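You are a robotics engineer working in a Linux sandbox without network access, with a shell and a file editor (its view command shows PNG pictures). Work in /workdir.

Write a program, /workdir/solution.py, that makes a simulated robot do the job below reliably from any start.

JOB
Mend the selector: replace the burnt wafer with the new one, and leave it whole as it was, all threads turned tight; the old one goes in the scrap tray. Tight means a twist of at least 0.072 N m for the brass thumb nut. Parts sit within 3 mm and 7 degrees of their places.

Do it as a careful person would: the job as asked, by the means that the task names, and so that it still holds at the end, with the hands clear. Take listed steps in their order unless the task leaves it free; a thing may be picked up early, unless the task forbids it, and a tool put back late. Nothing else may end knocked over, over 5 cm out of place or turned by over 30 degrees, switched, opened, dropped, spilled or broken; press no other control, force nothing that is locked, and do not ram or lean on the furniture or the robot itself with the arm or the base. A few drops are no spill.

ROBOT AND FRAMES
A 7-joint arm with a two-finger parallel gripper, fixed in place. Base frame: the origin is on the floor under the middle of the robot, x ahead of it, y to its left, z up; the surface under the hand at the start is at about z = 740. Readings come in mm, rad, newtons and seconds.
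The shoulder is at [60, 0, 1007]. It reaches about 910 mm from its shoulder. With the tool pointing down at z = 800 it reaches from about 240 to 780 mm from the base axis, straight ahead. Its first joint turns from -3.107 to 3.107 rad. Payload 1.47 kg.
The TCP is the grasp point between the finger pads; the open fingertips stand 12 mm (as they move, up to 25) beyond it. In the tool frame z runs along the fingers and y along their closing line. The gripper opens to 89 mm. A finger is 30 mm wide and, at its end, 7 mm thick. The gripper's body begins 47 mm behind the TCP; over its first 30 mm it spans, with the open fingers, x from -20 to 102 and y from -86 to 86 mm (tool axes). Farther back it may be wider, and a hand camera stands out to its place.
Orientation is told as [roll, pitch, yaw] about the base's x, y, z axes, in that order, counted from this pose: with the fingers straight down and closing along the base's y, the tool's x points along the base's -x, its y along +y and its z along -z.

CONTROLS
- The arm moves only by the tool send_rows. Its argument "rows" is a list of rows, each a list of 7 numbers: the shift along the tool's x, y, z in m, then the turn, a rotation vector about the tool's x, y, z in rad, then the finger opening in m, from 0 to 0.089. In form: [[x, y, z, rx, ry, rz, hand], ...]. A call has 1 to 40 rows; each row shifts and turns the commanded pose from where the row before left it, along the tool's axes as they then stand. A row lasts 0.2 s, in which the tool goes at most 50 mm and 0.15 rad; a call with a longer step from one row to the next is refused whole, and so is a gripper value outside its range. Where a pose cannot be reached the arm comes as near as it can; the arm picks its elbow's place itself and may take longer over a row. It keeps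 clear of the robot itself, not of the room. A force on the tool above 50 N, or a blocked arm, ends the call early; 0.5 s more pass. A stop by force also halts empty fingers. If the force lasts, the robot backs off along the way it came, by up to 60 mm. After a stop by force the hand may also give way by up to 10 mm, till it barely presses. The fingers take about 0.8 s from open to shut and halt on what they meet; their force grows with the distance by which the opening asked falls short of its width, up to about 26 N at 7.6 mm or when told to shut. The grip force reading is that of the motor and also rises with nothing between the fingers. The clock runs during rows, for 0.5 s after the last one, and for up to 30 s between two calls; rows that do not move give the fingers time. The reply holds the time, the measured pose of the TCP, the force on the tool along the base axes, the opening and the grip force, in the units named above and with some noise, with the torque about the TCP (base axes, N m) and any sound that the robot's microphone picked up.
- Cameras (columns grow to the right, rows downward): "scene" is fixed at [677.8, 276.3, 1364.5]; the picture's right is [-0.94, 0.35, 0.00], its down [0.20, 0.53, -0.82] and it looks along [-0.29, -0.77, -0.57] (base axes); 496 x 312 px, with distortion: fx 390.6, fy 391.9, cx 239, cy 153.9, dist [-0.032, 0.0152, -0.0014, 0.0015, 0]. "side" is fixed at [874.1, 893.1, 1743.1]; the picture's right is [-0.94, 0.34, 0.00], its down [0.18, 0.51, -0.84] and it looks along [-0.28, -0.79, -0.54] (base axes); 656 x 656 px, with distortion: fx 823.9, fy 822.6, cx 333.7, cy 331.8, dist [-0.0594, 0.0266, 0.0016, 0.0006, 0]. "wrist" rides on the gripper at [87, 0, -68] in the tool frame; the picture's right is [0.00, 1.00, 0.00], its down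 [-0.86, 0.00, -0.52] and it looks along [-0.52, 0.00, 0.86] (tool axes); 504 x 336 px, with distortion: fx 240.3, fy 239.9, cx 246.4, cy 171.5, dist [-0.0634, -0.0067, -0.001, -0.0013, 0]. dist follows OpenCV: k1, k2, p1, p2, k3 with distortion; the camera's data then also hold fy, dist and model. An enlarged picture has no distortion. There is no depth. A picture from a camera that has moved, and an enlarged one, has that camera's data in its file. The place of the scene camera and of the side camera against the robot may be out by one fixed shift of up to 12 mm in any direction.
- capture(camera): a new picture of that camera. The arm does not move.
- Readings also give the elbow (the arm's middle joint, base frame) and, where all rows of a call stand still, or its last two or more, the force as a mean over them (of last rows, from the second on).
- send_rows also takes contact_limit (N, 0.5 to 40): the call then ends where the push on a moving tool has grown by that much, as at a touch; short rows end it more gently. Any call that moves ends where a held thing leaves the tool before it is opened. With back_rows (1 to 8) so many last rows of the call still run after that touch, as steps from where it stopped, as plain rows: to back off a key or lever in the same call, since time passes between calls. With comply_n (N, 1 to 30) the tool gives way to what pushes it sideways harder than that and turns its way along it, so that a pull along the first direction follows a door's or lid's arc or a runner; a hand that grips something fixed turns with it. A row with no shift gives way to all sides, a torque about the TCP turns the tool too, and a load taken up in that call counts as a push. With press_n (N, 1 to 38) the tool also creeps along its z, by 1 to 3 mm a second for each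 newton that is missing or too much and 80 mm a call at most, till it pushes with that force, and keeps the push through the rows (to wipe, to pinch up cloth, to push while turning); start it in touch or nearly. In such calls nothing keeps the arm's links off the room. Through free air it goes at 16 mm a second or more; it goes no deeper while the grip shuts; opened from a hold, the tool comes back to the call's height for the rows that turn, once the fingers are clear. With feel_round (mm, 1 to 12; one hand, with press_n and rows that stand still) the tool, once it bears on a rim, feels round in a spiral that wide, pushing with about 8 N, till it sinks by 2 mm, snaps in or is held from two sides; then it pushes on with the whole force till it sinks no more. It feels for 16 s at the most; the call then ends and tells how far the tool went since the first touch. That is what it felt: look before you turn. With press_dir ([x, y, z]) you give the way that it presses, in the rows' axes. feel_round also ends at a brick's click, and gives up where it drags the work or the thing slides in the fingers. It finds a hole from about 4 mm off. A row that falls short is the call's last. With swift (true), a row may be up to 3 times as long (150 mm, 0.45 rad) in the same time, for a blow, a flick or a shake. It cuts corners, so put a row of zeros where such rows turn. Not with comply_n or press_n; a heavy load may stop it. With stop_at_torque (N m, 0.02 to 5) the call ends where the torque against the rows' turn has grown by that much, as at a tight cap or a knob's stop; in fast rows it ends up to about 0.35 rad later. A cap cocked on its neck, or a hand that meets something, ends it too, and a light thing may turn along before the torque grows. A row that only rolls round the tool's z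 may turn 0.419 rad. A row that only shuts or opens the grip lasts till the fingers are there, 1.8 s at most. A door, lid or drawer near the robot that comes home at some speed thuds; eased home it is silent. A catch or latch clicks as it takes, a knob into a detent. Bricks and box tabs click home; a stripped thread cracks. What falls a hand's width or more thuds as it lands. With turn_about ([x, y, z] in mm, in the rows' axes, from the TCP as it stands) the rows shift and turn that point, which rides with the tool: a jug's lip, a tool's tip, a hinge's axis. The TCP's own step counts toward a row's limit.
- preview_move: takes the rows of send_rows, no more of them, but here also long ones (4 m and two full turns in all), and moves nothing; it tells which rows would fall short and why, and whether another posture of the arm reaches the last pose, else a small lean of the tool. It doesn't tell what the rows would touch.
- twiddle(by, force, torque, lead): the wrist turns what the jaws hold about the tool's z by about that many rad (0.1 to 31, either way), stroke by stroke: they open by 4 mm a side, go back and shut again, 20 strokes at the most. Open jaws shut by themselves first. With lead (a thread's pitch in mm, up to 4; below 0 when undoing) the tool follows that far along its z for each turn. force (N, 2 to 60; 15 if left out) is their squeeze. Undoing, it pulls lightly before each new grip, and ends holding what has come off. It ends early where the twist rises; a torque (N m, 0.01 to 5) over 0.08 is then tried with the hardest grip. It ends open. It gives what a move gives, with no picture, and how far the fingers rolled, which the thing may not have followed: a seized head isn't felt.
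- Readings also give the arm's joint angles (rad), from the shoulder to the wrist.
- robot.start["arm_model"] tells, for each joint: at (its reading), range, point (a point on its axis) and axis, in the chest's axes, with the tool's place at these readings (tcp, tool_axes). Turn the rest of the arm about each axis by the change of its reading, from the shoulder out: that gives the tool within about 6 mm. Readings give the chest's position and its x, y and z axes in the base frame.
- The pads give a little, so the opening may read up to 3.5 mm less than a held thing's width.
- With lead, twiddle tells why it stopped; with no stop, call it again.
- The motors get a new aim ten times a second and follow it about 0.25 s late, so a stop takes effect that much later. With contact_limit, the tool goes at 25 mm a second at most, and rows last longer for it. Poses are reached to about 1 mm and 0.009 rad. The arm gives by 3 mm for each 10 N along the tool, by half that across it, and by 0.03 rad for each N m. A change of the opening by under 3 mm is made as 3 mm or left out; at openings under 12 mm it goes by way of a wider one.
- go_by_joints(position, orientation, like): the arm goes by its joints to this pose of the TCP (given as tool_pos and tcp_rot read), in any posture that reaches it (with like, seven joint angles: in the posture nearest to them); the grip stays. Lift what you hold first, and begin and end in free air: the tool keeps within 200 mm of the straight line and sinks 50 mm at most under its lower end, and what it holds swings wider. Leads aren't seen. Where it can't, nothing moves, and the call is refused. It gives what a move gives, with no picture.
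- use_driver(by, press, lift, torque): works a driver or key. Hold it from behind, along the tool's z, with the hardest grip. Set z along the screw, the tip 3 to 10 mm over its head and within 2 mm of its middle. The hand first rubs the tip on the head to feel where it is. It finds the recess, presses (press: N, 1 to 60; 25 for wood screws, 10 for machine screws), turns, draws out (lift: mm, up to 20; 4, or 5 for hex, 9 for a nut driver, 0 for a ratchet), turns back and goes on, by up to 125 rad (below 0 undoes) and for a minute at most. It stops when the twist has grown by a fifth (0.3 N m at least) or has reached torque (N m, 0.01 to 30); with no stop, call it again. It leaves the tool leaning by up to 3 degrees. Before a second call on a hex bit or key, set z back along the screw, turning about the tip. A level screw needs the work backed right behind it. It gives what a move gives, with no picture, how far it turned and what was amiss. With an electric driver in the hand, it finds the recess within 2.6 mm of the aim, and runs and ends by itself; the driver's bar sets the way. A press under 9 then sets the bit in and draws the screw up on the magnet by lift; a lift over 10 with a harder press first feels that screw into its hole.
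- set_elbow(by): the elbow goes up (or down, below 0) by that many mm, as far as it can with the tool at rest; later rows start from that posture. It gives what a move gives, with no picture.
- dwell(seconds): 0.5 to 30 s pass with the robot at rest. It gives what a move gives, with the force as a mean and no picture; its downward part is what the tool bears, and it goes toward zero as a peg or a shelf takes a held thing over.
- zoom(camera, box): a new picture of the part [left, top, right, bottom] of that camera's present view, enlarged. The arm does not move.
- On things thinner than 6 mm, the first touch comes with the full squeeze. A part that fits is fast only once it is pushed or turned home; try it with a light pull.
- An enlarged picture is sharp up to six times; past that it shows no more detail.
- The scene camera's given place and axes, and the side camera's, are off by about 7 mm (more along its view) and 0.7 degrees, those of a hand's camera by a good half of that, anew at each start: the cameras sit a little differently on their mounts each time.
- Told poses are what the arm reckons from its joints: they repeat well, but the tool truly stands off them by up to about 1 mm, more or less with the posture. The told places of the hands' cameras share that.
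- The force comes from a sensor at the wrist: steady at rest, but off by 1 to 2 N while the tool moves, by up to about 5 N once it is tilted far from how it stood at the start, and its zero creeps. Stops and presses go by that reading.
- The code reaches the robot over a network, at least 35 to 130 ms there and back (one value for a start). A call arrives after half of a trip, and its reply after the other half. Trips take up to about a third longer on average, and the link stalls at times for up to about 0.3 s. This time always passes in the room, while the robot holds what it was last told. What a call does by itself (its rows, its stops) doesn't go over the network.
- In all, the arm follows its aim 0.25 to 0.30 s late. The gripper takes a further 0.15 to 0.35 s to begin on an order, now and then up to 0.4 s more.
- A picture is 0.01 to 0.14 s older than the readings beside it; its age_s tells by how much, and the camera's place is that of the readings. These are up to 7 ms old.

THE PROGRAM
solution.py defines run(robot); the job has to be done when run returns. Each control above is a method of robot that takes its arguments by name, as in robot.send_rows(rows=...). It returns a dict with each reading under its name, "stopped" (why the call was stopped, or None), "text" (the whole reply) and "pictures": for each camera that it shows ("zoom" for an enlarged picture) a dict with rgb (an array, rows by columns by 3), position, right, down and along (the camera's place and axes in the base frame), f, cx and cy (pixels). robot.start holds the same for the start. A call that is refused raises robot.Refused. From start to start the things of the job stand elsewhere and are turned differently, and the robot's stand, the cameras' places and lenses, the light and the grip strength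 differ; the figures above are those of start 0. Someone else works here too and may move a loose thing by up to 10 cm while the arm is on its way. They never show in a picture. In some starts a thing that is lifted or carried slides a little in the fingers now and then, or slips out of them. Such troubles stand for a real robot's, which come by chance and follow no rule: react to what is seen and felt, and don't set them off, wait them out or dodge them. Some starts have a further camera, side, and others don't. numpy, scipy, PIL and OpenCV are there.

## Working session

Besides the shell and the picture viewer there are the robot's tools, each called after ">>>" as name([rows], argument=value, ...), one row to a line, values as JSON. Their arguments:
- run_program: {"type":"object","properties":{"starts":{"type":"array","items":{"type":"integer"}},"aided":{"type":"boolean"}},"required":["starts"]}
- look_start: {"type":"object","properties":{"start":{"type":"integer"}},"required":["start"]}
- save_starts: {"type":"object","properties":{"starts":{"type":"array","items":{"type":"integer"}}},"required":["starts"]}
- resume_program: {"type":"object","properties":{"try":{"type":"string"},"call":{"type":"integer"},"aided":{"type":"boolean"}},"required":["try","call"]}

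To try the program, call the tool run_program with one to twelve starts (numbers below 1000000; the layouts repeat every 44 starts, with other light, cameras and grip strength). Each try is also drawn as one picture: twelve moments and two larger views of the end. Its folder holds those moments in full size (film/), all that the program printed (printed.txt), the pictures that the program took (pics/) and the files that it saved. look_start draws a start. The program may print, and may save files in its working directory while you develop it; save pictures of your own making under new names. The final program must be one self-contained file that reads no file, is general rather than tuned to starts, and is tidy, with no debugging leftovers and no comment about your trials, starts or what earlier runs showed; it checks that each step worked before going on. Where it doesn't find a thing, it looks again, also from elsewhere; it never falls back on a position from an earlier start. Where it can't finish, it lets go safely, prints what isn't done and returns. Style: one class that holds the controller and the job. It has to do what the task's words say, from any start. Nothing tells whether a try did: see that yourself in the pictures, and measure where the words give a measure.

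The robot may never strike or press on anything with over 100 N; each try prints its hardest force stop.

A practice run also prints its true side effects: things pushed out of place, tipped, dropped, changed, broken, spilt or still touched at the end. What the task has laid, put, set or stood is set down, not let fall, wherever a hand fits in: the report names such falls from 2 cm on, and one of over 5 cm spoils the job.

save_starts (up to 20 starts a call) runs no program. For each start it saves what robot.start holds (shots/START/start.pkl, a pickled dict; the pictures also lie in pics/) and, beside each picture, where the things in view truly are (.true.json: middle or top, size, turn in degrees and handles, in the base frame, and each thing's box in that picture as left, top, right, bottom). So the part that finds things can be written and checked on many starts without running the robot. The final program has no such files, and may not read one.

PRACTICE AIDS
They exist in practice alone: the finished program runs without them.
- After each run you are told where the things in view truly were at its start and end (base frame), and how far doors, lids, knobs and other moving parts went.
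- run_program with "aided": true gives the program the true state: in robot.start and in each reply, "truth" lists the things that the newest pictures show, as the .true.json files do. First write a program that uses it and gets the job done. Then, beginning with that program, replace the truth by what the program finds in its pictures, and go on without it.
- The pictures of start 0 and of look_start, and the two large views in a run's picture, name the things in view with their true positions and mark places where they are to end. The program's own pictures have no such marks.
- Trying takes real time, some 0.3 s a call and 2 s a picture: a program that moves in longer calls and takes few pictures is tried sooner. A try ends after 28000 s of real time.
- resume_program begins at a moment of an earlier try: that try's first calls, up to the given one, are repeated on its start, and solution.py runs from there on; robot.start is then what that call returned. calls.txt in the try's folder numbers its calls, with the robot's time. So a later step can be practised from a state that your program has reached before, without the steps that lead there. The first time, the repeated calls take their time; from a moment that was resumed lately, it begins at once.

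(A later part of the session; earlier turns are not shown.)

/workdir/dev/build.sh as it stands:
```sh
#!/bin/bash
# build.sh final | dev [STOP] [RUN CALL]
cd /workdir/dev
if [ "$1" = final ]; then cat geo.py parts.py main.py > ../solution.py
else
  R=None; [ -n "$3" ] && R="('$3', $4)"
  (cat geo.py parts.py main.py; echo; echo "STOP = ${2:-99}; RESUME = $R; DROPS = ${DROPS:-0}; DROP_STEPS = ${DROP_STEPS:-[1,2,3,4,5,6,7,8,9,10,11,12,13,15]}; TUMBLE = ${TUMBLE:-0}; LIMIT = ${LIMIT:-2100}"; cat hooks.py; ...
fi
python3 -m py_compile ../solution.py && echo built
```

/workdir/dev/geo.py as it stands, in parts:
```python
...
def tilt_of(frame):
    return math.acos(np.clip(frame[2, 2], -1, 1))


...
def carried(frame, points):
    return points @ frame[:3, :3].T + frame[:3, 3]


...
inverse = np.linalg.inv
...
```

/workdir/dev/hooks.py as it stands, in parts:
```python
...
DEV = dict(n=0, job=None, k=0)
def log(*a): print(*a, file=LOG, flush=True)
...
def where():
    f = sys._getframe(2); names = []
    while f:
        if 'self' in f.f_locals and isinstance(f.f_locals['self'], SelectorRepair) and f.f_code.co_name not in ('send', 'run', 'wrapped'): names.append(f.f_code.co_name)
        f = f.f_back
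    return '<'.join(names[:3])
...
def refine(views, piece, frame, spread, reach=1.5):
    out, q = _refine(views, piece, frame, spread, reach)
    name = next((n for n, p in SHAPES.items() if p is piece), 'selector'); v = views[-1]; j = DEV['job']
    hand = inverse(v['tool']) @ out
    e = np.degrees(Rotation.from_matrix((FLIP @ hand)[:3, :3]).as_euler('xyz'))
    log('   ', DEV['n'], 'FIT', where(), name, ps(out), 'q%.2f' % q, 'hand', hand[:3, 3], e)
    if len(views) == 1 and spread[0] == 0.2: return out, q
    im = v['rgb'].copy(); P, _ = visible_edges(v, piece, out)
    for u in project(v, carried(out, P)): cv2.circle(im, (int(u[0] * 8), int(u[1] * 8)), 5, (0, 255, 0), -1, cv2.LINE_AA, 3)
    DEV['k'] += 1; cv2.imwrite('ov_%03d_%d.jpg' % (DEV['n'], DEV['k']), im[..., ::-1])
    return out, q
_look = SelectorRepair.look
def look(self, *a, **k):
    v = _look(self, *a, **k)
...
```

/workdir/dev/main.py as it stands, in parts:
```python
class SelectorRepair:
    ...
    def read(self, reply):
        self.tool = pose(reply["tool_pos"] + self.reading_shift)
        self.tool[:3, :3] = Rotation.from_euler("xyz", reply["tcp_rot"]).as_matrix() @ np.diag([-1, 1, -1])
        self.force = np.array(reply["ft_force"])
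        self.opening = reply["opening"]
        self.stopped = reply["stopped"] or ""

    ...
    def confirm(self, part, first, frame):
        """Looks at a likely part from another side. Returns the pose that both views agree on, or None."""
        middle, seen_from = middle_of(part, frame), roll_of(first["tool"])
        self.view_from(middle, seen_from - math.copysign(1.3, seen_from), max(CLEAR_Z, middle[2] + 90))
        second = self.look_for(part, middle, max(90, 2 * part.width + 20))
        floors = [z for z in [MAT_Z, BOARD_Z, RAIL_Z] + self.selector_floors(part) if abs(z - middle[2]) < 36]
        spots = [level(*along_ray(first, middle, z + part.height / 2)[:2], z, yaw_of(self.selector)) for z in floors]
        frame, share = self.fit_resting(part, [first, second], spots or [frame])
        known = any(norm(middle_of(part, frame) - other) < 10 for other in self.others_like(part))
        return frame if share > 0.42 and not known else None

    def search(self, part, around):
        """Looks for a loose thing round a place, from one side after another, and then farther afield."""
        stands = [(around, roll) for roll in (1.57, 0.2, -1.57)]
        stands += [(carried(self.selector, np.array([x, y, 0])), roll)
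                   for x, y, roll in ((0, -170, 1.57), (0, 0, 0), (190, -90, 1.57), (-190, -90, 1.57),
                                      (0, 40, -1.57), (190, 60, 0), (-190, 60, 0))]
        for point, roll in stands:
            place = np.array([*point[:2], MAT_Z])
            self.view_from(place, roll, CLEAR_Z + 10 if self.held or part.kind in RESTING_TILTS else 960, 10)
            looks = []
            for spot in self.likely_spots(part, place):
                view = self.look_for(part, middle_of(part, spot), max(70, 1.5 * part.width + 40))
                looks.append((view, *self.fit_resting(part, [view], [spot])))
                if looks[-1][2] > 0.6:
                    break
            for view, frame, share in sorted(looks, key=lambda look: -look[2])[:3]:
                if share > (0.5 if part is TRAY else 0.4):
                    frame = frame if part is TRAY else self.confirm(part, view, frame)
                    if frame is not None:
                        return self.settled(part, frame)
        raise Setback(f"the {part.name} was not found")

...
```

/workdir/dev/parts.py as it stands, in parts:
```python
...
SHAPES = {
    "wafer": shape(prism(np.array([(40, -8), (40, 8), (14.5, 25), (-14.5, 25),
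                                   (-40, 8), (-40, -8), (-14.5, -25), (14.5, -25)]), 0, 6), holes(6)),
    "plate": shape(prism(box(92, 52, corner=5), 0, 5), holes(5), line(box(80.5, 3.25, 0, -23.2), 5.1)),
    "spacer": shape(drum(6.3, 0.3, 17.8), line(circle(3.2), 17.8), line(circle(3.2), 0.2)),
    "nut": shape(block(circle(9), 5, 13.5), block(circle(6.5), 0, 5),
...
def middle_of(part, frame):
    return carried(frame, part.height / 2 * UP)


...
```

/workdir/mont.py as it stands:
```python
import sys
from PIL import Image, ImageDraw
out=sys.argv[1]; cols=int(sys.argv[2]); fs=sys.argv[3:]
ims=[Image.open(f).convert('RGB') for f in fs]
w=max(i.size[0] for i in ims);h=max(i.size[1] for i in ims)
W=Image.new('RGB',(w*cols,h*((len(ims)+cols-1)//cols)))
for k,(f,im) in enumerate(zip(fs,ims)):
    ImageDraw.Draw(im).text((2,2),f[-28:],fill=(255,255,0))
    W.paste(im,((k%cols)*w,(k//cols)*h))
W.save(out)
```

```bash
cd /workdir/dev && sed -i 's/return frame if share > 0.42 and not known else None/return frame if share > 0.34 and not known else None/; s/if share > (0.5 if part is TRAY else 0.4):/if share > (0.5 if part is TRAY else 0.33):/' main.py && python3 - <<'EOF'
h=open('/workdir/dev/hooks.py').read()
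h=h.replace("    if len(views) == 1 and spread[0] == 0.2: return out, q\n","")
h=h.replace("    name = next((n for n, p in SHAPES","    if spread[0] == 0.2 or 'fit_resting' in where(): return out, q\n    name = next((n for n, p in SHAPES")
h=h.replace("_look = SelectorRepair.look\n","""_fr = SelectorRepair.fit_resting
def fit_resting(self, part, views, spots):
    f, q = _fr(self, part, views, spots)
    log('   ', DEV['n'], 'REST', len(views), part.name, np.round(carried(inverse(self.selector), middle_of(part, f)), 1), 'tilt %.0f q%.2f' % (np.degrees(tilt_of(f)), q))
    return f, q
SelectorRepair.fit_resting = fit_resting
_look = SelectorRepair.look
""")
open('/workdir/dev/hooks.py','w').write(h)
EOF
DROPS=2 TUMBLE=0.3 LIMIT=2600 ./build.sh dev 99 && timeout 20 python3 -c "
import sys; sys.path.insert(0,'/workdir'); import os; os.chdir('/tmp'); import solution; print('imports')"
```

```text
built
imports
```

>>> run_program(starts=[116,117,118,119,120,121,122,123,124,125,126,127], aided=true)

```text
start 116: the program ran to its end; ended at 606 s after 305 calls; force stops 0; side effects: none; picture: runs/026_start116/film.png
truly, at the start (base frame, mm): switch spacer middle [571.0, -384.0, 783.0], turned -135.0 degrees; switch spacer middle [571.0, -384.0, 807.0], turned -135.0 degrees; green wafer middle [548.0, -407.0, 795.0], turned -135.0 degrees; new wafer middle [305.0, -547.0, 765.0], turned -120.0 degrees; scale plate middle [548.0, -407.0, 842.0], turned -135.0 degrees; brass thumb nut middle [571.0, -384.0, 852.0], turned -135.0 degrees; brass thumb nut middle [525.0, -429.0, 852.0], turned -135.0 degrees; selector knob middle [548.0, -407.0, 858.0], turned -135.0 degrees; burnt wafer middle [548.0, -407.0, 819.0], turned -135.0 degrees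; scrap top [736.0, -296.0, 744.0], turned -153.0 degrees
truly, at the end (base frame, mm): switch spacer middle [571.0, -384.0, 783.0], turned -135.0 degrees; switch spacer middle [571.0, -384.0, 807.0], turned -135.0 degrees; switch spacer middle [526.0, -430.0, 807.0], turned -135.0 degrees; switch spacer middle [571.0, -384.0, 831.0], turned -135.0 degrees; switch spacer middle [525.0, -430.0, 831.0], turned -134.0 degrees; green wafer middle [548.0, -407.0, 795.0], turned -135.0 degrees; new wafer middle [548.0, -406.0, 819.0], turned -135.0 degrees; scale plate middle [429.0, -287.0, 750.0], turned -135.0 degrees; brass thumb nut middle [495.0, -270.0, 747.0], turned -156.0 degrees; brass thumb nut middle [451.0, -312.0, 747.0], turned -116.0 degrees; selector knob middle [410.0, -355.0, 750.0], turned -135.0 degrees; burnt wafer middle [736.0, -296.0, 747.0], turned 45.0 degrees; scrap top [738.0, -295.0, 744.0], turned -153.0 degrees; selector base middle [548.0, -407.0, 800.0], turned -135.0 degrees; parking board middle [392.0, -598.0, 751.0], turned -120.0 degrees; scrap tray middle [738.0, -295.0, 752.0], turned -153.0 degrees
Setback: the right thumb nut slipped out of the fingers.
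Setback: the burnt wafer slipped out of the fingers.
Setback: the fingers did not find the left spacer.
Setback: the scale plate slipped out of the fingers.
Setback: the scale plate lies where it cannot be gripped.
Setback: the scale plate lies where it cannot be gripped.
Setback: the scale plate lies where it cannot be gripped.
Setback: the scale plate lies where it cannot be gripped.
Not done: mount the scale plate; mount the left thumb nut; mount the right thumb nut; tighten the left thumb nut again; mount the knob.

start 117: the program ran to its end; ended at 323 s after 137 calls; force stops 0; side effects: none; picture: runs/026_start117/film.png
truly, at the start (base frame, mm): switch spacer middle [464.0, -419.0, 783.0], turned -135.0 degrees; switch spacer middle [464.0, -419.0, 807.0], turned -135.0 degrees; switch spacer middle [464.0, -419.0, 831.0], turned -135.0 degrees; green wafer middle [442.0, -442.0, 795.0], turned -135.0 degrees; new wafer middle [236.0, -570.0, 765.0], turned -129.0 degrees; scale plate middle [442.0, -442.0, 842.0], turned -135.0 degrees; brass thumb nut middle [464.0, -419.0, 852.0], turned -135.0 degrees; brass thumb nut middle [419.0, -465.0, 852.0], turned -135.0 degrees; selector knob middle [442.0, -442.0, 858.0], turned -135.0 degrees; burnt wafer middle [442.0, -442.0, 819.0], turned -135.0 degrees; scrap top [592.0, -263.0, 744.0], turned -149.0 degrees; scrap tray middle [592.0, -263.0, 752.0], turned -149.0 degrees; selector base middle [442.0, -442.0, 800.0], turned -135.0 degrees
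truly, at the end (base frame, mm): switch spacer middle [464.0, -419.0, 783.0], turned -135.0 degrees; switch spacer middle [464.0, -419.0, 807.0], turned -135.0 degrees; switch spacer middle [465.0, -419.0, 831.0], turned -135.0 degrees; switch spacer middle [396.0, -374.0, 746.0], turned -54.0 degrees; green wafer middle [442.0, -442.0, 795.0], turned -135.0 degrees; new wafer middle [236.0, -570.0, 765.0], turned -129.0 degrees; scale plate middle [298.0, -297.0, 742.0], turned -135.0 degrees; brass thumb nut middle [389.0, -305.0, 747.0], turned -138.0 degrees; brass thumb nut middle [347.0, -347.0, 747.0], turned -141.0 degrees; selector knob middle [304.0, -388.0, 750.0], turned -135.0 degrees; burnt wafer middle [442.0, -442.0, 819.0], turned -135.0 degrees; scrap top [592.0, -263.0, 744.0], turned -149.0 degrees; selector base middle [442.0, -442.0, 800.0], turned -135.0 degrees; scrap tray middle [592.0, -263.0, 752.0], turned -149.0 degrees; parking board middle [314.0, -633.0, 751.0], turned -129.0 degrees; selector leaflet middle [709.0, -656.0, 873.0], turned -134.0 degrees
Setback: the right spacer slipped out of the fingers.
Setback: the right spacer lies where it cannot be gripped.
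Setback: the right spacer lies where it cannot be gripped.
Setback: the right spacer lies where it cannot be gripped.
Setback: the right spacer lies where it cannot be gripped.
Not done: take off the right spacer; take off the left spacer; lay the burnt wafer in the tray; mount the new wafer; mount the left spacer; mount the right spacer; mount the scale plate; mount the left thumb nut; mount the right thumb nut; tighten the left thumb nut again; mount the knob.

start 118: the program ran to its end; ended at 816 s after 396 calls; force stops 0; side effects: none; picture: runs/026_start118/film.png
truly, at the start (base frame, mm): switch spacer middle [429.0, -384.0, 783.0], turned -135.0 degrees; switch spacer middle [429.0, -384.0, 807.0], turned -135.0 degrees; green wafer middle [406.0, -407.0, 795.0], turned -135.0 degrees; new wafer middle [206.0, -518.0, 765.0], turned -146.0 degrees; scale plate middle [406.0, -407.0, 842.0], turned -135.0 degrees; brass thumb nut middle [429.0, -384.0, 852.0], turned -135.0 degrees; brass thumb nut middle [384.0, -429.0, 852.0], turned -135.0 degrees; selector knob middle [406.0, -407.0, 858.0], turned -135.0 degrees; burnt wafer middle [406.0, -407.0, 819.0], turned -135.0 degrees; scrap top [592.0, -274.0, 744.0], turned -145.0 degrees; selector base middle [406.0, -407.0, 800.0], turned -135.0 degrees; parking board middle [262.0, -601.0, 751.0], turned -146.0 degrees
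truly, at the end (base frame, mm): switch spacer middle [429.0, -384.0, 783.0], turned -135.0 degrees; switch spacer middle [429.0, -384.0, 807.0], turned -135.0 degrees; green wafer middle [407.0, -407.0, 795.0], turned -135.0 degrees; new wafer middle [406.0, -407.0, 819.0], turned -135.0 degrees; scale plate middle [407.0, -407.0, 842.0], turned -135.0 degrees; brass thumb nut middle [429.0, -384.0, 852.0], turned 104.0 degrees; brass thumb nut middle [384.0, -429.0, 852.0], turned -170.0 degrees; selector knob middle [406.0, -407.0, 858.0], turned -135.0 degrees; burnt wafer middle [591.0, -275.0, 747.0], turned -135.0 degrees; scrap top [592.0, -275.0, 744.0], turned -145.0 degrees; selector base middle [406.0, -407.0, 800.0], turned -135.0 degrees; scrap tray middle [592.0, -275.0, 752.0], turned -145.0 degrees; parking board middle [262.0, -601.0, 751.0], turned -146.0 degrees; selector leaflet middle [588.0, -691.0, 873.0], turned -136.0 degrees
Setback: the left thumb nut slipped out of the fingers.
Setback: the left thumb nut lies where it cannot be gripped.
Setback: the right spacer slipped out of the fingers.
The selector is mended.

start 119: the program ran to its end; ended at 890 s after 413 calls; force stops 0; side effects: none; picture: runs/026_start119/film.png
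truly, at the start (base frame, mm): switch spacer middle [535.0, -419.0, 783.0], turned -135.0 degrees; switch spacer middle [535.0, -419.0, 807.0], turned -135.0 degrees; green wafer middle [513.0, -442.0, 795.0], turned -135.0 degrees; new wafer middle [325.0, -501.0, 765.0], turned -143.0 degrees; scale plate middle [513.0, -442.0, 842.0], turned -135.0 degrees; brass thumb nut middle [535.0, -419.0, 852.0], turned -135.0 degrees; brass thumb nut middle [490.0, -465.0, 852.0], turned -135.0 degrees; selector knob middle [513.0, -442.0, 858.0], turned -135.0 degrees; burnt wafer middle [513.0, -442.0, 819.0], turned -135.0 degrees; scrap top [642.0, -247.0, 744.0], turned -117.0 degrees
truly, at the end (base frame, mm): switch spacer middle [535.0, -419.0, 783.0], turned -135.0 degrees; switch spacer middle [535.0, -420.0, 807.0], turned -135.0 degrees; green wafer middle [513.0, -442.0, 795.0], turned -135.0 degrees; new wafer middle [513.0, -443.0, 819.0], turned -135.0 degrees; scale plate middle [513.0, -442.0, 842.0], turned -135.0 degrees; brass thumb nut middle [535.0, -419.0, 852.0], turned 6.0 degrees; brass thumb nut middle [490.0, -465.0, 852.0], turned -180.0 degrees; selector knob middle [512.0, -442.0, 858.0], turned -136.0 degrees; burnt wafer middle [642.0, -248.0, 747.0], turned -135.0 degrees; scrap top [642.0, -248.0, 744.0], turned -117.0 degrees; selector base middle [512.0, -442.0, 800.0], turned -135.0 degrees; parking board middle [385.0, -580.0, 751.0], turned -143.0 degrees; scrap tray middle [642.0, -248.0, 752.0], turned -117.0 degrees; selector leaflet middle [675.0, -690.0, 873.0], turned -135.0 degrees
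Setback: the right spacer slipped out of the fingers.
Setback: the fingers did not find the right spacer.
Setback: the left thumb nut slipped out of the fingers.
The selector is mended.

start 120: the program ran to its end; ended at 794 s after 369 calls; force stops 0; side effects: none; picture: runs/026_start120/film.png
truly, at the start (base frame, mm): switch spacer middle [429.0, -525.0, 783.0], turned -135.0 degrees; switch spacer middle [429.0, -525.0, 807.0], turned -135.0 degrees; switch spacer middle [429.0, -525.0, 831.0], turned -135.0 degrees; green wafer middle [407.0, -548.0, 795.0], turned -135.0 degrees; new wafer middle [165.0, -617.0, 765.0], turned -140.0 degrees; scale plate middle [407.0, -548.0, 842.0], turned -135.0 degrees; brass thumb nut middle [429.0, -525.0, 852.0], turned -135.0 degrees; brass thumb nut middle [384.0, -571.0, 852.0], turned -135.0 degrees; selector knob middle [407.0, -548.0, 858.0], turned -135.0 degrees; burnt wafer middle [407.0, -548.0, 819.0], turned -135.0 degrees; scrap top [533.0, -402.0, 744.0], turned -141.0 degrees; scrap tray middle [533.0, -402.0, 752.0], turned -141.0 degrees; selector base middle [407.0, -548.0, 800.0], turned -135.0 degrees
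truly, at the end (base frame, mm): switch spacer middle [429.0, -525.0, 783.0], turned -135.0 degrees; switch spacer middle [429.0, -525.0, 807.0], turned -135.0 degrees; switch spacer middle [429.0, -525.0, 831.0], turned -135.0 degrees; green wafer middle [407.0, -548.0, 795.0], turned -135.0 degrees; new wafer middle [406.0, -548.0, 819.0], turned -135.0 degrees; scale plate middle [407.0, -548.0, 842.0], turned -135.0 degrees; brass thumb nut middle [429.0, -525.0, 852.0], turned -173.0 degrees; brass thumb nut middle [384.0, -571.0, 852.0], turned -140.0 degrees; selector knob middle [407.0, -548.0, 858.0], turned -136.0 degrees; burnt wafer middle [533.0, -402.0, 747.0], turned -135.0 degrees; scrap top [533.0, -402.0, 744.0], turned -141.0 degrees; selector base middle [407.0, -548.0, 800.0], turned -135.0 degrees; scrap tray middle [533.0, -402.0, 752.0], turned -141.0 degrees; parking board middle [229.0, -694.0, 751.0], turned -140.0 degrees; selector leaflet middle [698.0, -715.0, 873.0], turned -140.0 degrees
Setback: the right thumb nut slipped out of the fingers.
Setback: the left spacer slipped out of the fingers.
The selector is mended.

start 121: the program ran to its end; ended at 394 s after 275 calls; force stops 0; side effects: none; picture: runs/026_start121/film.png
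truly, at the start (base frame, mm): switch spacer middle [500.0, -525.0, 783.0], turned -135.0 degrees; switch spacer middle [500.0, -525.0, 807.0], turned -135.0 degrees; switch spacer middle [455.0, -571.0, 807.0], turned -135.0 degrees; switch spacer middle [500.0, -525.0, 831.0], turned -135.0 degrees; switch spacer middle [455.0, -571.0, 831.0], turned -135.0 degrees; green wafer middle [477.0, -548.0, 795.0], turned -135.0 degrees; new wafer middle [278.0, -643.0, 765.0], turned -148.0 degrees; scale plate middle [477.0, -548.0, 842.0], turned -135.0 degrees; brass thumb nut middle [500.0, -525.0, 852.0], turned -135.0 degrees; brass thumb nut middle [455.0, -571.0, 852.0], turned -135.0 degrees; selector knob middle [477.0, -548.0, 858.0], turned -135.0 degrees; burnt wafer middle [477.0, -548.0, 819.0], turned -135.0 degrees; scrap top [689.0, -425.0, 744.0], turned -118.0 degrees; selector base middle [477.0, -548.0, 800.0], turned -135.0 degrees; parking board middle [331.0, -728.0, 751.0], turned -148.0 degrees
truly, at the end (base frame, mm): switch spacer middle [500.0, -525.0, 783.0], turned -135.0 degrees; switch spacer middle [500.0, -525.0, 807.0], turned -135.0 degrees; switch spacer middle [455.0, -571.0, 807.0], turned -135.0 degrees; switch spacer middle [500.0, -525.0, 831.0], turned -135.0 degrees; switch spacer middle [455.0, -571.0, 831.0], turned -135.0 degrees; green wafer middle [477.0, -548.0, 795.0], turned -135.0 degrees; new wafer middle [278.0, -643.0, 765.0], turned -148.0 degrees; scale plate middle [477.0, -548.0, 842.0], turned -135.0 degrees; brass thumb nut middle [500.0, -525.0, 852.0], turned -135.0 degrees; brass thumb nut middle [441.0, -547.0, 786.0], turned 59.0 degrees; selector knob middle [339.0, -496.0, 750.0], turned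 -135.0 degrees; burnt wafer middle [477.0, -548.0, 819.0], turned -135.0 degrees; scrap top [689.0, -425.0, 744.0], turned -118.0 degrees; selector base middle [477.0, -548.0, 800.0], turned -135.0 degrees; scrap tray middle [689.0, -425.0, 752.0], turned -118.0 degrees; selector leaflet middle [705.0, -786.0, 873.0], turned -130.0 degrees
Setback: the right thumb nut slipped out of the fingers.
Setback: the right thumb nut lies where it cannot be gripped.
Setback: the right thumb nut lies where it cannot be gripped.
Setback: the right thumb nut lies where it cannot be gripped.
Setback: the right thumb nut lies where it cannot be gripped.
Not done: take off the right thumb nut; take off the left thumb nut; take off the scale plate; take off the right spacer; take off the left spacer; lay the burnt wafer in the tray; mount the new wafer; mount the left spacer; mount the right spacer; mount the scale plate; mount the left thumb nut; mount the right thumb nut; tighten the left thumb nut again; mount the knob.

start 122: the program ran to its end; ended at 892 s after 411 calls; force stops 0; side effects: none; picture: runs/026_start122/film.png
truly, at the start (base frame, mm): switch spacer middle [575.0, 32.0, 783.0], turned -90.0 degrees; switch spacer middle [575.0, 32.0, 807.0], turned -90.0 degrees; switch spacer middle [575.0, 32.0, 831.0], turned -90.0 degrees; green wafer middle [575.0, 0.0, 795.0], turned -90.0 degrees; new wafer middle [501.0, -270.0, 765.0], turned -76.0 degrees; scale plate middle [575.0, 0.0, 842.0], turned -90.0 degrees; brass thumb nut middle [575.0, 32.0, 852.0], turned -90.0 degrees; brass thumb nut middle [575.0, -32.0, 852.0], turned -90.0 degrees; selector knob middle [575.0, 0.0, 858.0], turned -90.0 degrees; burnt wafer middle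 [575.0, 0.0, 819.0], turned -90.0 degrees; scrap top [662.0, 219.0, 744.0], turned -71.0 degrees
truly, at the end (base frame, mm): switch spacer middle [575.0, 32.0, 783.0], turned -90.0 degrees; switch spacer middle [575.0, 32.0, 807.0], turned -90.0 degrees; switch spacer middle [575.0, 32.0, 831.0], turned -90.0 degrees; green wafer middle [575.0, 0.0, 795.0], turned -90.0 degrees; new wafer middle [575.0, 0.0, 819.0], turned -90.0 degrees; scale plate middle [575.0, 0.0, 842.0], turned -90.0 degrees; brass thumb nut middle [575.0, 32.0, 852.0], turned 144.0 degrees; brass thumb nut middle [575.0, -32.0, 852.0], turned -135.0 degrees; selector knob middle [575.0, 0.0, 858.0], turned -89.0 degrees; burnt wafer middle [662.0, 219.0, 747.0], turned -89.0 degrees; scrap top [662.0, 219.0, 744.0], turned -71.0 degrees; selector base middle [575.0, 0.0, 800.0], turned -90.0 degrees; scrap tray middle [662.0, 219.0, 752.0], turned -71.0 degrees; parking board middle [598.0, -246.0, 751.0], turned -76.0 degrees; selector leaflet middle [893.0, 78.0, 873.0], turned -90.0 degrees
Setback: the knob slipped out of the fingers.
Setback: the left thumb nut slipped out of the fingers.
The selector is mended.

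start 123: the program ran to its end; ended at 253 s after 135 calls; force stops 0; side effects: none; picture: runs/026_start123/film.png
truly, at the start (base frame, mm): switch spacer middle [535.0, -490.0, 783.0], turned -135.0 degrees; switch spacer middle [535.0, -490.0, 807.0], turned -135.0 degrees; switch spacer middle [535.0, -490.0, 831.0], turned -135.0 degrees; green wafer middle [513.0, -513.0, 795.0], turned -135.0 degrees; new wafer middle [341.0, -589.0, 765.0], turned -146.0 degrees; scale plate middle [513.0, -513.0, 842.0], turned -135.0 degrees; brass thumb nut middle [535.0, -490.0, 852.0], turned -135.0 degrees; brass thumb nut middle [490.0, -535.0, 852.0], turned -135.0 degrees; selector knob middle [513.0, -513.0, 858.0], turned -135.0 degrees; burnt wafer middle [513.0, -513.0, 819.0], turned -135.0 degrees; scrap top [607.0, -335.0, 744.0], turned -147.0 degrees
truly, at the end (base frame, mm): switch spacer middle [535.0, -490.0, 783.0], turned -135.0 degrees; switch spacer middle [535.0, -490.0, 807.0], turned -135.0 degrees; switch spacer middle [535.0, -490.0, 831.0], turned -135.0 degrees; green wafer middle [512.0, -513.0, 795.0], turned -135.0 degrees; new wafer middle [341.0, -589.0, 765.0], turned -146.0 degrees; scale plate middle [513.0, -513.0, 842.0], turned -135.0 degrees; brass thumb nut middle [535.0, -490.0, 852.0], turned -135.0 degrees; brass thumb nut middle [515.0, -276.0, 749.0], turned -75.0 degrees; selector knob middle [374.0, -460.0, 750.0], turned -135.0 degrees; burnt wafer middle [513.0, -513.0, 819.0], turned -135.0 degrees; scrap top [607.0, -335.0, 744.0], turned -147.0 degrees; scrap tray middle [607.0, -335.0, 752.0], turned -147.0 degrees; selector base middle [513.0, -513.0, 800.0], turned -135.0 degrees
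Setback: the right thumb nut slipped out of the fingers.
Setback: the right thumb nut lies where it cannot be gripped.
Setback: the right thumb nut lies where it cannot be gripped.
Setback: the right thumb nut lies where it cannot be gripped.
Setback: the right thumb nut lies where it cannot be gripped.
Not done: take off the right thumb nut; take off the left thumb nut; take off the scale plate; take off the right spacer; take off the left spacer; lay the burnt wafer in the tray; mount the new wafer; mount the left spacer; mount the right spacer; mount the scale plate; mount the left thumb nut; mount the right thumb nut; tighten the left thumb nut again; mount the knob.

start 124: the program ran to its end; ended at 471 s after 233 calls; force stops 0; side effects: none; picture: runs/026_start124/film.png
truly, at the start (base frame, mm): switch spacer middle [606.0, -419.0, 783.0], turned -135.0 degrees; switch spacer middle [606.0, -419.0, 807.0], turned -135.0 degrees; switch spacer middle [606.0, -419.0, 831.0], turned -135.0 degrees; green wafer middle [583.0, -442.0, 795.0], turned -135.0 degrees; new wafer middle [381.0, -555.0, 765.0], turned -129.0 degrees; scale plate middle [583.0, -442.0, 842.0], turned -135.0 degrees; brass thumb nut middle [606.0, -419.0, 852.0], turned -135.0 degrees; brass thumb nut middle [561.0, -465.0, 852.0], turned -135.0 degrees; selector knob middle [583.0, -442.0, 858.0], turned -135.0 degrees; burnt wafer middle [583.0, -442.0, 819.0], turned -135.0 degrees; scrap top [622.0, -247.0, 744.0], turned -142.0 degrees; scrap tray middle [622.0, -247.0, 752.0], turned -142.0 degrees; selector base middle [583.0, -442.0, 800.0], turned -135.0 degrees; parking board middle [459.0, -618.0, 751.0], turned -129.0 degrees
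truly, at the end (base frame, mm): switch spacer middle [606.0, -419.0, 783.0], turned -135.0 degrees; switch spacer middle [606.0, -419.0, 807.0], turned -135.0 degrees; switch spacer middle [561.0, -465.0, 807.0], turned -135.0 degrees; switch spacer middle [606.0, -419.0, 831.0], turned -135.0 degrees; switch spacer middle [560.0, -465.0, 831.0], turned -135.0 degrees; green wafer middle [583.0, -442.0, 795.0], turned -135.0 degrees; new wafer middle [583.0, -443.0, 819.0], turned -135.0 degrees; scale plate middle [456.0, -316.0, 742.0], turned -134.0 degrees; brass thumb nut middle [530.0, -305.0, 747.0], turned -158.0 degrees; brass thumb nut middle [488.0, -347.0, 747.0], turned -134.0 degrees; selector knob middle [446.0, -390.0, 750.0], turned -135.0 degrees; burnt wafer middle [622.0, -247.0, 747.0], turned -135.0 degrees; scrap top [622.0, -247.0, 744.0], turned -142.0 degrees; selector base middle [583.0, -442.0, 800.0], turned -135.0 degrees; scrap tray middle [622.0, -247.0, 752.0], turned -142.0 degrees; parking board middle [459.0, -618.0, 751.0], turned -129.0 degrees
Setback: the scale plate slipped out of the fingers.
Setback: the scale plate slipped out of the fingers.
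Setback: the scale plate lies where it cannot be gripped.
Setback: the scale plate lies where it cannot be gripped.
Setback: the scale plate lies where it cannot be gripped.
Setback: the scale plate lies where it cannot be gripped.
Not done: mount the scale plate; mount the left thumb nut; mount the right thumb nut; tighten the left thumb nut again; mount the knob.

start 125: the program ran to its end; ended at 829 s after 515 calls; force stops 0; side effects: none; picture: runs/026_start125/film.png
truly, at the start (base frame, mm): switch spacer middle [465.0, -490.0, 783.0], turned -135.0 degrees; switch spacer middle [465.0, -490.0, 807.0], turned -135.0 degrees; green wafer middle [442.0, -513.0, 795.0], turned -135.0 degrees; new wafer middle [263.0, -571.0, 765.0], turned -139.0 degrees; scale plate middle [442.0, -513.0, 842.0], turned -135.0 degrees; brass thumb nut middle [465.0, -490.0, 852.0], turned -135.0 degrees; brass thumb nut middle [419.0, -535.0, 852.0], turned -135.0 degrees; selector knob middle [442.0, -513.0, 858.0], turned -135.0 degrees; burnt wafer middle [442.0, -513.0, 819.0], turned -135.0 degrees; scrap top [567.0, -322.0, 744.0], turned -171.0 degrees; scrap tray middle [567.0, -322.0, 752.0], turned -171.0 degrees; selector base middle [442.0, -513.0, 800.0], turned -135.0 degrees
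truly, at the end (base frame, mm): switch spacer middle [465.0, -490.0, 783.0], turned -135.0 degrees; switch spacer middle [465.0, -490.0, 807.0], turned -135.0 degrees; switch spacer middle [465.0, -490.0, 831.0], turned -135.0 degrees; switch spacer middle [419.0, -535.0, 831.0], turned -134.0 degrees; green wafer middle [442.0, -513.0, 795.0], turned -135.0 degrees; new wafer middle [442.0, -513.0, 819.0], turned -135.0 degrees; scale plate middle [365.0, -439.0, 766.0], turned -136.0 degrees; brass thumb nut middle [388.0, -375.0, 747.0], turned -100.0 degrees; brass thumb nut middle [352.0, -423.0, 749.0], turned -138.0 degrees; selector knob middle [303.0, -460.0, 750.0], turned -135.0 degrees; burnt wafer middle [582.0, -331.0, 747.0], turned -135.0 degrees; scrap top [568.0, -323.0, 744.0], turned -171.0 degrees; scrap tray middle [568.0, -323.0, 752.0], turned -171.0 degrees; selector base middle [442.0, -513.0, 800.0], turned -135.0 degrees; selector leaflet middle [613.0, -791.0, 873.0], turned -141.0 degrees; yellow duster middle [845.0, -182.0, 740.0], its own corners [[853.0, 17.0, 741.0], [653.0, -193.0, 741.0], [834.0, -371.0, 741.0], [1033.0, -162.0, 743.0]], 100% lying open
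Setback: the left thumb nut slipped out of the fingers.
Setback: the scale plate slipped out of the fingers.
Setback: the fingers did not find the scale plate.
Setback: the scale plate was not found.
Setback: the scale plate was not found.
Setback: the scale plate was not found.
Not done: mount the scale plate; mount the left thumb nut; mount the right thumb nut; tighten the left thumb nut again; mount the knob.

start 126: the program ran to its end; ended at 284 s after 112 calls; force stops 0; side effects: none; picture: runs/026_start126/film.png
truly, at the start (base frame, mm): switch spacer middle [500.0, -525.0, 783.0], turned -135.0 degrees; switch spacer middle [500.0, -525.0, 807.0], turned -135.0 degrees; switch spacer middle [500.0, -525.0, 831.0], turned -135.0 degrees; green wafer middle [477.0, -548.0, 795.0], turned -135.0 degrees; new wafer middle [311.0, -640.0, 765.0], turned -157.0 degrees; scale plate middle [477.0, -548.0, 842.0], turned -135.0 degrees; brass thumb nut middle [500.0, -525.0, 852.0], turned -135.0 degrees; brass thumb nut middle [455.0, -571.0, 852.0], turned -135.0 degrees; selector knob middle [477.0, -548.0, 858.0], turned -135.0 degrees; burnt wafer middle [477.0, -548.0, 819.0], turned -135.0 degrees; scrap top [679.0, -450.0, 744.0], turned -136.0 degrees
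truly, at the end (base frame, mm): switch spacer middle [500.0, -526.0, 783.0], turned -135.0 degrees; switch spacer middle [500.0, -526.0, 807.0], turned -135.0 degrees; switch spacer middle [499.0, -525.0, 831.0], turned -136.0 degrees; switch spacer middle [455.0, -571.0, 831.0], turned -132.0 degrees; green wafer middle [477.0, -548.0, 795.0], turned -135.0 degrees; new wafer middle [311.0, -640.0, 765.0], turned -157.0 degrees; scale plate middle [404.0, -478.0, 742.0], turned -127.0 degrees; brass thumb nut middle [424.0, -411.0, 747.0], turned -144.0 degrees; brass thumb nut middle [367.0, -439.0, 749.0], turned -136.0 degrees; selector knob middle [340.0, -495.0, 750.0], turned -135.0 degrees; burnt wafer middle [477.0, -548.0, 819.0], turned -135.0 degrees; scrap top [679.0, -450.0, 744.0], turned -136.0 degrees; selector base middle [477.0, -548.0, 800.0], turned -135.0 degrees; parking board middle [351.0, -732.0, 751.0], turned -157.0 degrees; scrap tray middle [679.0, -450.0, 752.0], turned -136.0 degrees; selector leaflet middle [679.0, -808.0, 873.0], turned -134.0 degrees
Setback: the scale plate slipped out of the fingers.
Setback: the scale plate lies where it cannot be gripped.
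Setback: the scale plate lies where it cannot be gripped.
Setback: the scale plate lies where it cannot be gripped.
Setback: the scale plate lies where it cannot be gripped.
Not done: take off the scale plate; take off the right spacer; take off the left spacer; lay the burnt wafer in the tray; mount the new wafer; mount the left spacer; mount the right spacer; mount the scale plate; mount the left thumb nut; mount the right thumb nut; tighten the left thumb nut again; mount the knob.

start 127: the program ran to its end; ended at 801 s after 362 calls; force stops 0; side effects: none; picture: runs/026_start127/film.png
truly, at the start (base frame, mm): switch spacer middle [465.0, -349.0, 783.0], turned -135.0 degrees; switch spacer middle [465.0, -349.0, 807.0], turned -135.0 degrees; green wafer middle [442.0, -371.0, 795.0], turned -135.0 degrees; new wafer middle [216.0, -487.0, 765.0], turned -127.0 degrees; scale plate middle [442.0, -371.0, 842.0], turned -135.0 degrees; brass thumb nut middle [465.0, -349.0, 852.0], turned -135.0 degrees; brass thumb nut middle [419.0, -394.0, 852.0], turned -135.0 degrees; selector knob middle [442.0, -371.0, 858.0], turned -135.0 degrees; burnt wafer middle [442.0, -371.0, 819.0], turned -135.0 degrees; scrap top [647.0, -271.0, 744.0], turned -114.0 degrees; parking board middle [296.0, -547.0, 751.0], turned -127.0 degrees
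truly, at the end (base frame, mm): switch spacer middle [465.0, -349.0, 783.0], turned -135.0 degrees; switch spacer middle [465.0, -349.0, 807.0], turned -135.0 degrees; green wafer middle [442.0, -371.0, 795.0], turned -135.0 degrees; new wafer middle [442.0, -372.0, 819.0], turned -135.0 degrees; scale plate middle [442.0, -371.0, 842.0], turned -135.0 degrees; brass thumb nut middle [464.0, -349.0, 852.0], turned 160.0 degrees; brass thumb nut middle [419.0, -394.0, 852.0], turned -177.0 degrees; selector knob middle [442.0, -371.0, 858.0], turned -135.0 degrees; burnt wafer middle [647.0, -270.0, 747.0], turned -135.0 degrees; scrap top [647.0, -271.0, 744.0], turned -114.0 degrees; selector base middle [442.0, -371.0, 800.0], turned -135.0 degrees; scrap tray middle [647.0, -271.0, 752.0], turned -114.0 degrees; parking board middle [296.0, -547.0, 751.0], turned -127.0 degrees; selector leaflet middle [652.0, -589.0, 873.0], turned -138.0 degrees
Setback: the right spacer slipped out of the fingers.
Setback: the left thumb nut slipped out of the fingers.
The selector is mended.
```

```bash
cd /workdir/runs; for s in 116 117 121 123 124 125 126; do r=026_start$s; echo "## $r injected: $(grep -c 'INJECTED DROP' $r/log.txt) slips: $(grep -c 'slipped' $r/log.txt)"; n=$(grep -n "slipped" $r/log.txt | tail -1 | cut -d: -f1); sed -n "$((n-4)),\$p" $r/log.txt | grep -E "^!!|INJECTED D|TRUTH|REST 2|FIT fit_lying|left the tool" | sed 's/ hand .*//' | cut -c1-150 | head -9; done; for s in 118 119 120 122 127; do r=026_start$s; echo "## $r injected: $(grep -c 'INJECTED DROP' $r/log.txt) slips: $(grep -c 'slipped' $r/log.txt)"; grep -E "^!!|REST 2|END" $r/log.txt | cut -c1-90 | tail -n +2; grep "STEP 15" $r/log.txt; done
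```

```text
## 026_start116 injected: 1 slips: 3
      TRUTH scale plate [  -1. -169.   10.] yaw -0 tilt 16
240 t518 move<travel<go_over_seat (0.29 -113.06 154.97 | -0.4 0.0 -0.2) F-0.5,0.4,-0.7  Mz-0.010 o38.4/2 j7 1.63 row 8: the held thing left the tool; 
!!  Setback('the scale plate slipped out of the fingers') 
    252 REST 2 scale plate [  -0.4 -170.7    6. ] tilt 1 q0.38
!!  Setback('the scale plate lies where it cannot be gripped') 
    260 REST 2 scale plate [  -0.3 -168.5    9.6] tilt 2 q0.32
    268 REST 2 scale plate [   0.3 -169.2    5.3] tilt 7 q0.38
!!  Setback('the scale plate lies where it cannot be gripped') 
    276 REST 2 scale plate [  -1.2 -169.5    4.9] tilt 9 q0.43
## 026_start117 injected: 0 slips: 1
      TRUTH switch spacer [-14. -81.   6.] yaw 81 tilt 90
103 t287 move<travel<put_down (75.85 -170.10 154.53 | 0.1 -0.1 0.1) F0.3,0.3,0.2  Mz-0.020 o0.0/21 j7 1.28 row 7: the held thing left the tool; the co
!!  Setback('the right spacer slipped out of the fingers') 
    108 REST 2 right spacer [-15.3 -80.5   5.5] tilt 90 q0.43
!!  Setback('the right spacer lies where it cannot be gripped') 
    115 REST 2 right spacer [-15.1 -81.    6.3] tilt 90 q0.61
!!  Setback('the right spacer lies where it cannot be gripped') 
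    128 REST 2 right spacer [-15.  -81.2   6.2] tilt 90 q0.58
!!  Setback('the right spacer lies where it cannot be gripped') 
## 026_start121 injected: 1 slips: 1
      INJECTED DROP right thumb nut
      TRUTH brass thumb nut [ 25. -27.  46.] yaw -166 tilt 130
53 t141 move<travel<put_down (19.64 -53.99 156.05 | 0.0 -0.1 137.2) F-0.2,0.1,-0.3 m-0.3 Mz0.010 o0.0/24 j7 -0.91 held thing left the tool (INJECTED);
!!  Setback('the right thumb nut slipped out of the fingers') 
    67 REST 2 right thumb nut [ 37.7 -45.2  28.9] tilt 178 q0.21
    69 REST 2 right thumb nut [-31.5 -45.1  31.1] tilt 89 q0.06
    71 REST 2 right thumb nut [-28.4 -19.1 113.5] tilt 92 q0.24
    85 REST 2 right thumb nut [-60.3 -45.2  32. ] tilt 64 q0.37
!!  Setback('the right thumb nut lies where it cannot be gripped') 
## 026_start123 injected: 0 slips: 1
      TRUTH brass thumb nut [-168. -168.    9.] yaw 49 tilt 52
53 t149 move<travel<put_down (4.00 -119.73 156.77 | 0.2 0.0 26.3) F0.1,0.5,0.3  Mz0.010 o0.0/23 j7 1.06 row 27: the held thing left the tool; the comm
!!  Setback('the right thumb nut slipped out of the fingers') 
      TRUTH switch spacer [32. -1. 91.] yaw -0 tilt 0
    67 REST 2 right thumb nut [ 23.4 -55.1  42.7] tilt 93 q0.20
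    69 REST 2 right thumb nut [-22.5 -24.1 119. ] tilt 93 q0.20
    71 REST 2 right thumb nut [  0.5 -54.5  41.9] tilt 91 q0.24
    85 REST 2 right thumb nut [-166.6 -138.9    9.7] tilt 59 q0.19
    99 REST 2 right thumb nut [-32.4 -53.5  42.5] tilt 90 q0.17
## 026_start124 injected: 2 slips: 2
      INJECTED DROP scale plate
      TRUTH scale plate [   0. -179.    2.] yaw 1 tilt 0
210 t449 move<travel<go_over_seat (0.35 -117.20 155.02 | 0.1 0.1 0.1) F0.5,-0.2,0.5 m0.4 Mz0.000 o0.0/22 j7 1.64 held thing left the tool (INJECTED); 
!!  Setback('the scale plate slipped out of the fingers') 
    218 REST 2 scale plate [   0.9 -179.9    1.4] tilt 1 q0.88
    220 FIT fit_lying<look_closely<locate plate (0.02 -179.12 0.00 | 0.0 0.0 0.7) q0.95
    220 FIT fit_lying<look_closely<locate plate (0.02 -179.12 0.00 | 0.0 0.0 0.7) q0.95
!!  Setback('the scale plate lies where it cannot be gripped') 
    222 FIT fit_lying<look_closely<locate plate (0.05 -179.40 0.00 | 0.0 0.0 0.8) q0.95
## 026_start125 injected: 2 slips: 2
      INJECTED DROP scale plate
      TRUTH scale plate [   1. -119.   13.] yaw -2 tilt 26
      TRUTH brass thumb nut [  -0. -132.    9.] yaw -4 tilt 26
221 t479 move<travel<go_over_seat (-1.02 -87.91 155.90 | 0.1 -0.2 0.1) F-0.1,-0.1,-0.1 m-0.2 Mz-0.010 o0.0/20 j7 1.46 held thing left the tool (INJECT
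!!  Setback('the scale plate slipped out of the fingers') 
    233 REST 2 scale plate [   0.7 -119.3   13.1] tilt 5 q0.48
      TRUTH scale plate [   2. -106.   18.] yaw -2 tilt 37
      TRUTH brass thumb nut [   0. -127.    9.] yaw -3 tilt 55
      TRUTH scale plate [   2. -107.   26.] yaw -1 tilt 90
## 026_start126 injected: 1 slips: 1
      INJECTED DROP scale plate
      TRUTH scale plate [   2. -101.    2.] yaw 8 tilt 0
      TRUTH brass thumb nut [   1. -155.    9.] yaw -1 tilt 53
91 t261 move<travel<put_down (-0.12 -87.91 155.22 | -0.2 -0.1 0.4) F0.1,0.0,0.4 m0.3 Mz0.010 o0.0/22 j7 1.42 held thing left the tool (INJECTED); the 
!!  Setback('the scale plate slipped out of the fingers') 
      TRUTH switch spacer [31.  1. 91.] yaw 3 tilt 0
    99 REST 2 scale plate [   2.8 -100.9    2. ] tilt 0 q0.93
    101 FIT fit_lying<look_closely<locate plate (2.67 -100.93 0.00 | 0.0 0.0 8.3) q0.95
    101 FIT fit_lying<look_closely<locate plate (2.67 -100.93 0.00 | 0.0 0.0 8.3) q0.95
## 026_start118 injected: 2 slips: 2
!!  Setback('the left thumb nut slipped out of the fingers') 
    93 REST 2 left thumb nut [  7.7 -22.8 118.9] tilt 64 q0.24
    95 REST 2 left thumb nut [-63.4 -44.1  28.4] tilt 175 q0.35
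!!  Setback('the left thumb nut lies where it cannot be gripped') 
    109 REST 2 left thumb nut [ 12.5 -24.2 113.3] tilt 87 q0.19
    111 REST 2 left thumb nut [ 15.2 -25.9 113.9] tilt 92 q0.19
    113 REST 2 left thumb nut [-168.2  -30.8    9. ] tilt 62 q0.21
    123 REST 2 left thumb nut [-64.2 -30.7  43.3] tilt 53 q0.60
!!  Setback('the right spacer slipped out of the fingers') 
    232 REST 2 right spacer [ 49.7 -64.1   8.1] tilt 2 q0.72
== END 392 offset [ 0.87 -0.38  0.03] [ 0.11  0.44 -0.34] selector [ 406.58 -405.75  740. 
== STEP 15 install ['knob'] at call 365 cpu 46 real 1796
## 026_start119 injected: 2 slips: 2
!!  Setback('the right spacer slipped out of the fingers') 
    184 REST 2 right spacer [ 158.8 -255.6    6.3] tilt 89 q0.61
!!  Setback('the fingers did not find the right spacer') 
    194 REST 2 right spacer [ 208.8 -191.7    6. ] tilt 89 q0.56
!!  Setback('the left thumb nut slipped out of the fingers') 
    254 REST 2 left thumb nut [ -42.1 -185.1    6.7] tilt 178 q0.59
    267 REST 2 left thumb nut [ -11.3 -203.9    9.3] tilt 54 q0.44
    272 REST 2 left thumb nut [ -11.5 -204.     8.9] tilt 54 q0.50
== END 409 offset [2.75 0.98 7.64] [-0.12 -0.14  0.05] selector [ 513.04 -441.88  740.  ]
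== STEP 15 install ['knob'] at call 380 cpu 36 real 1851
## 026_start120 injected: 2 slips: 2
!!  Setback('the right thumb nut slipped out of the fingers') 
    58 REST 2 right thumb nut [   0.2 -133.1    7.9] tilt 6 q0.75
!!  Setback('the left spacer slipped out of the fingers') 
    132 REST 2 left spacer [ -78.4 -180.8    9.1] tilt 1 q0.70
== END 365 offset [-2.96  1.17 -1.68] [-0.48 -0.   -0.02] selector [ 406.94 -546.27  740. 
== STEP 15 install ['knob'] at call 336 cpu 24 real 1791
## 026_start122 injected: 2 slips: 2
!!  Setback('the knob slipped out of the fingers') 
    34 REST 2 knob [  59.9 -185.7   10. ] tilt 176 q0.59
    50 REST 2 knob [ -63.1 -131.9   11.9] tilt 99 q0.38
!!  Setback('the left thumb nut slipped out of the fingers') 
    249 REST 2 left thumb nut [ 24.5 -44.5 114. ] tilt 87 q0.12
    251 REST 2 left thumb nut [ 25.8 -44.7 118.4] tilt 88 q0.15
    253 REST 2 left thumb nut [ -29.3 -201.7   10.7] tilt 89 q0.44
    369 REST 2 knob [ -63.1 -131.5   13.8] tilt 99 q0.49
== END 407 offset [-1.21  0.72 -2.6 ] [-0.04 -0.08  0.04] selector [575.86  -0.52 740.  ]
== STEP 15 install ['knob'] at call 361 cpu 38 real 1817
## 026_start127 injected: 2 slips: 2
!!  Setback('the right spacer slipped out of the fingers') 
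    182 REST 2 right spacer [  70.6 -153.6    8.7] tilt 1 q0.68
!!  Setback('the left thumb nut slipped out of the fingers') 
    229 REST 2 left thumb nut [ -61.  -134.4    7.1] tilt 6 q0.71
== END 358 offset [-2.53  1.77  0.57] [ 0.11 -0.15 -0.14] selector [ 441.56 -370.75  740. 
== STEP 15 install ['knob'] at call 330 cpu 26 real 1696
```

```bash
cd /workdir && rm -f m1.png; python3 mont.py m1.png 4 $(for s in 116 117 121 123 124 126; do ls runs/026_start$s/pics/*zoom.png | sort -V | tail -1; done) $(ls runs/026_start125/pics/*wrist.png | sort -V | tail -8 | head -2)
```

```text
(no output)
```

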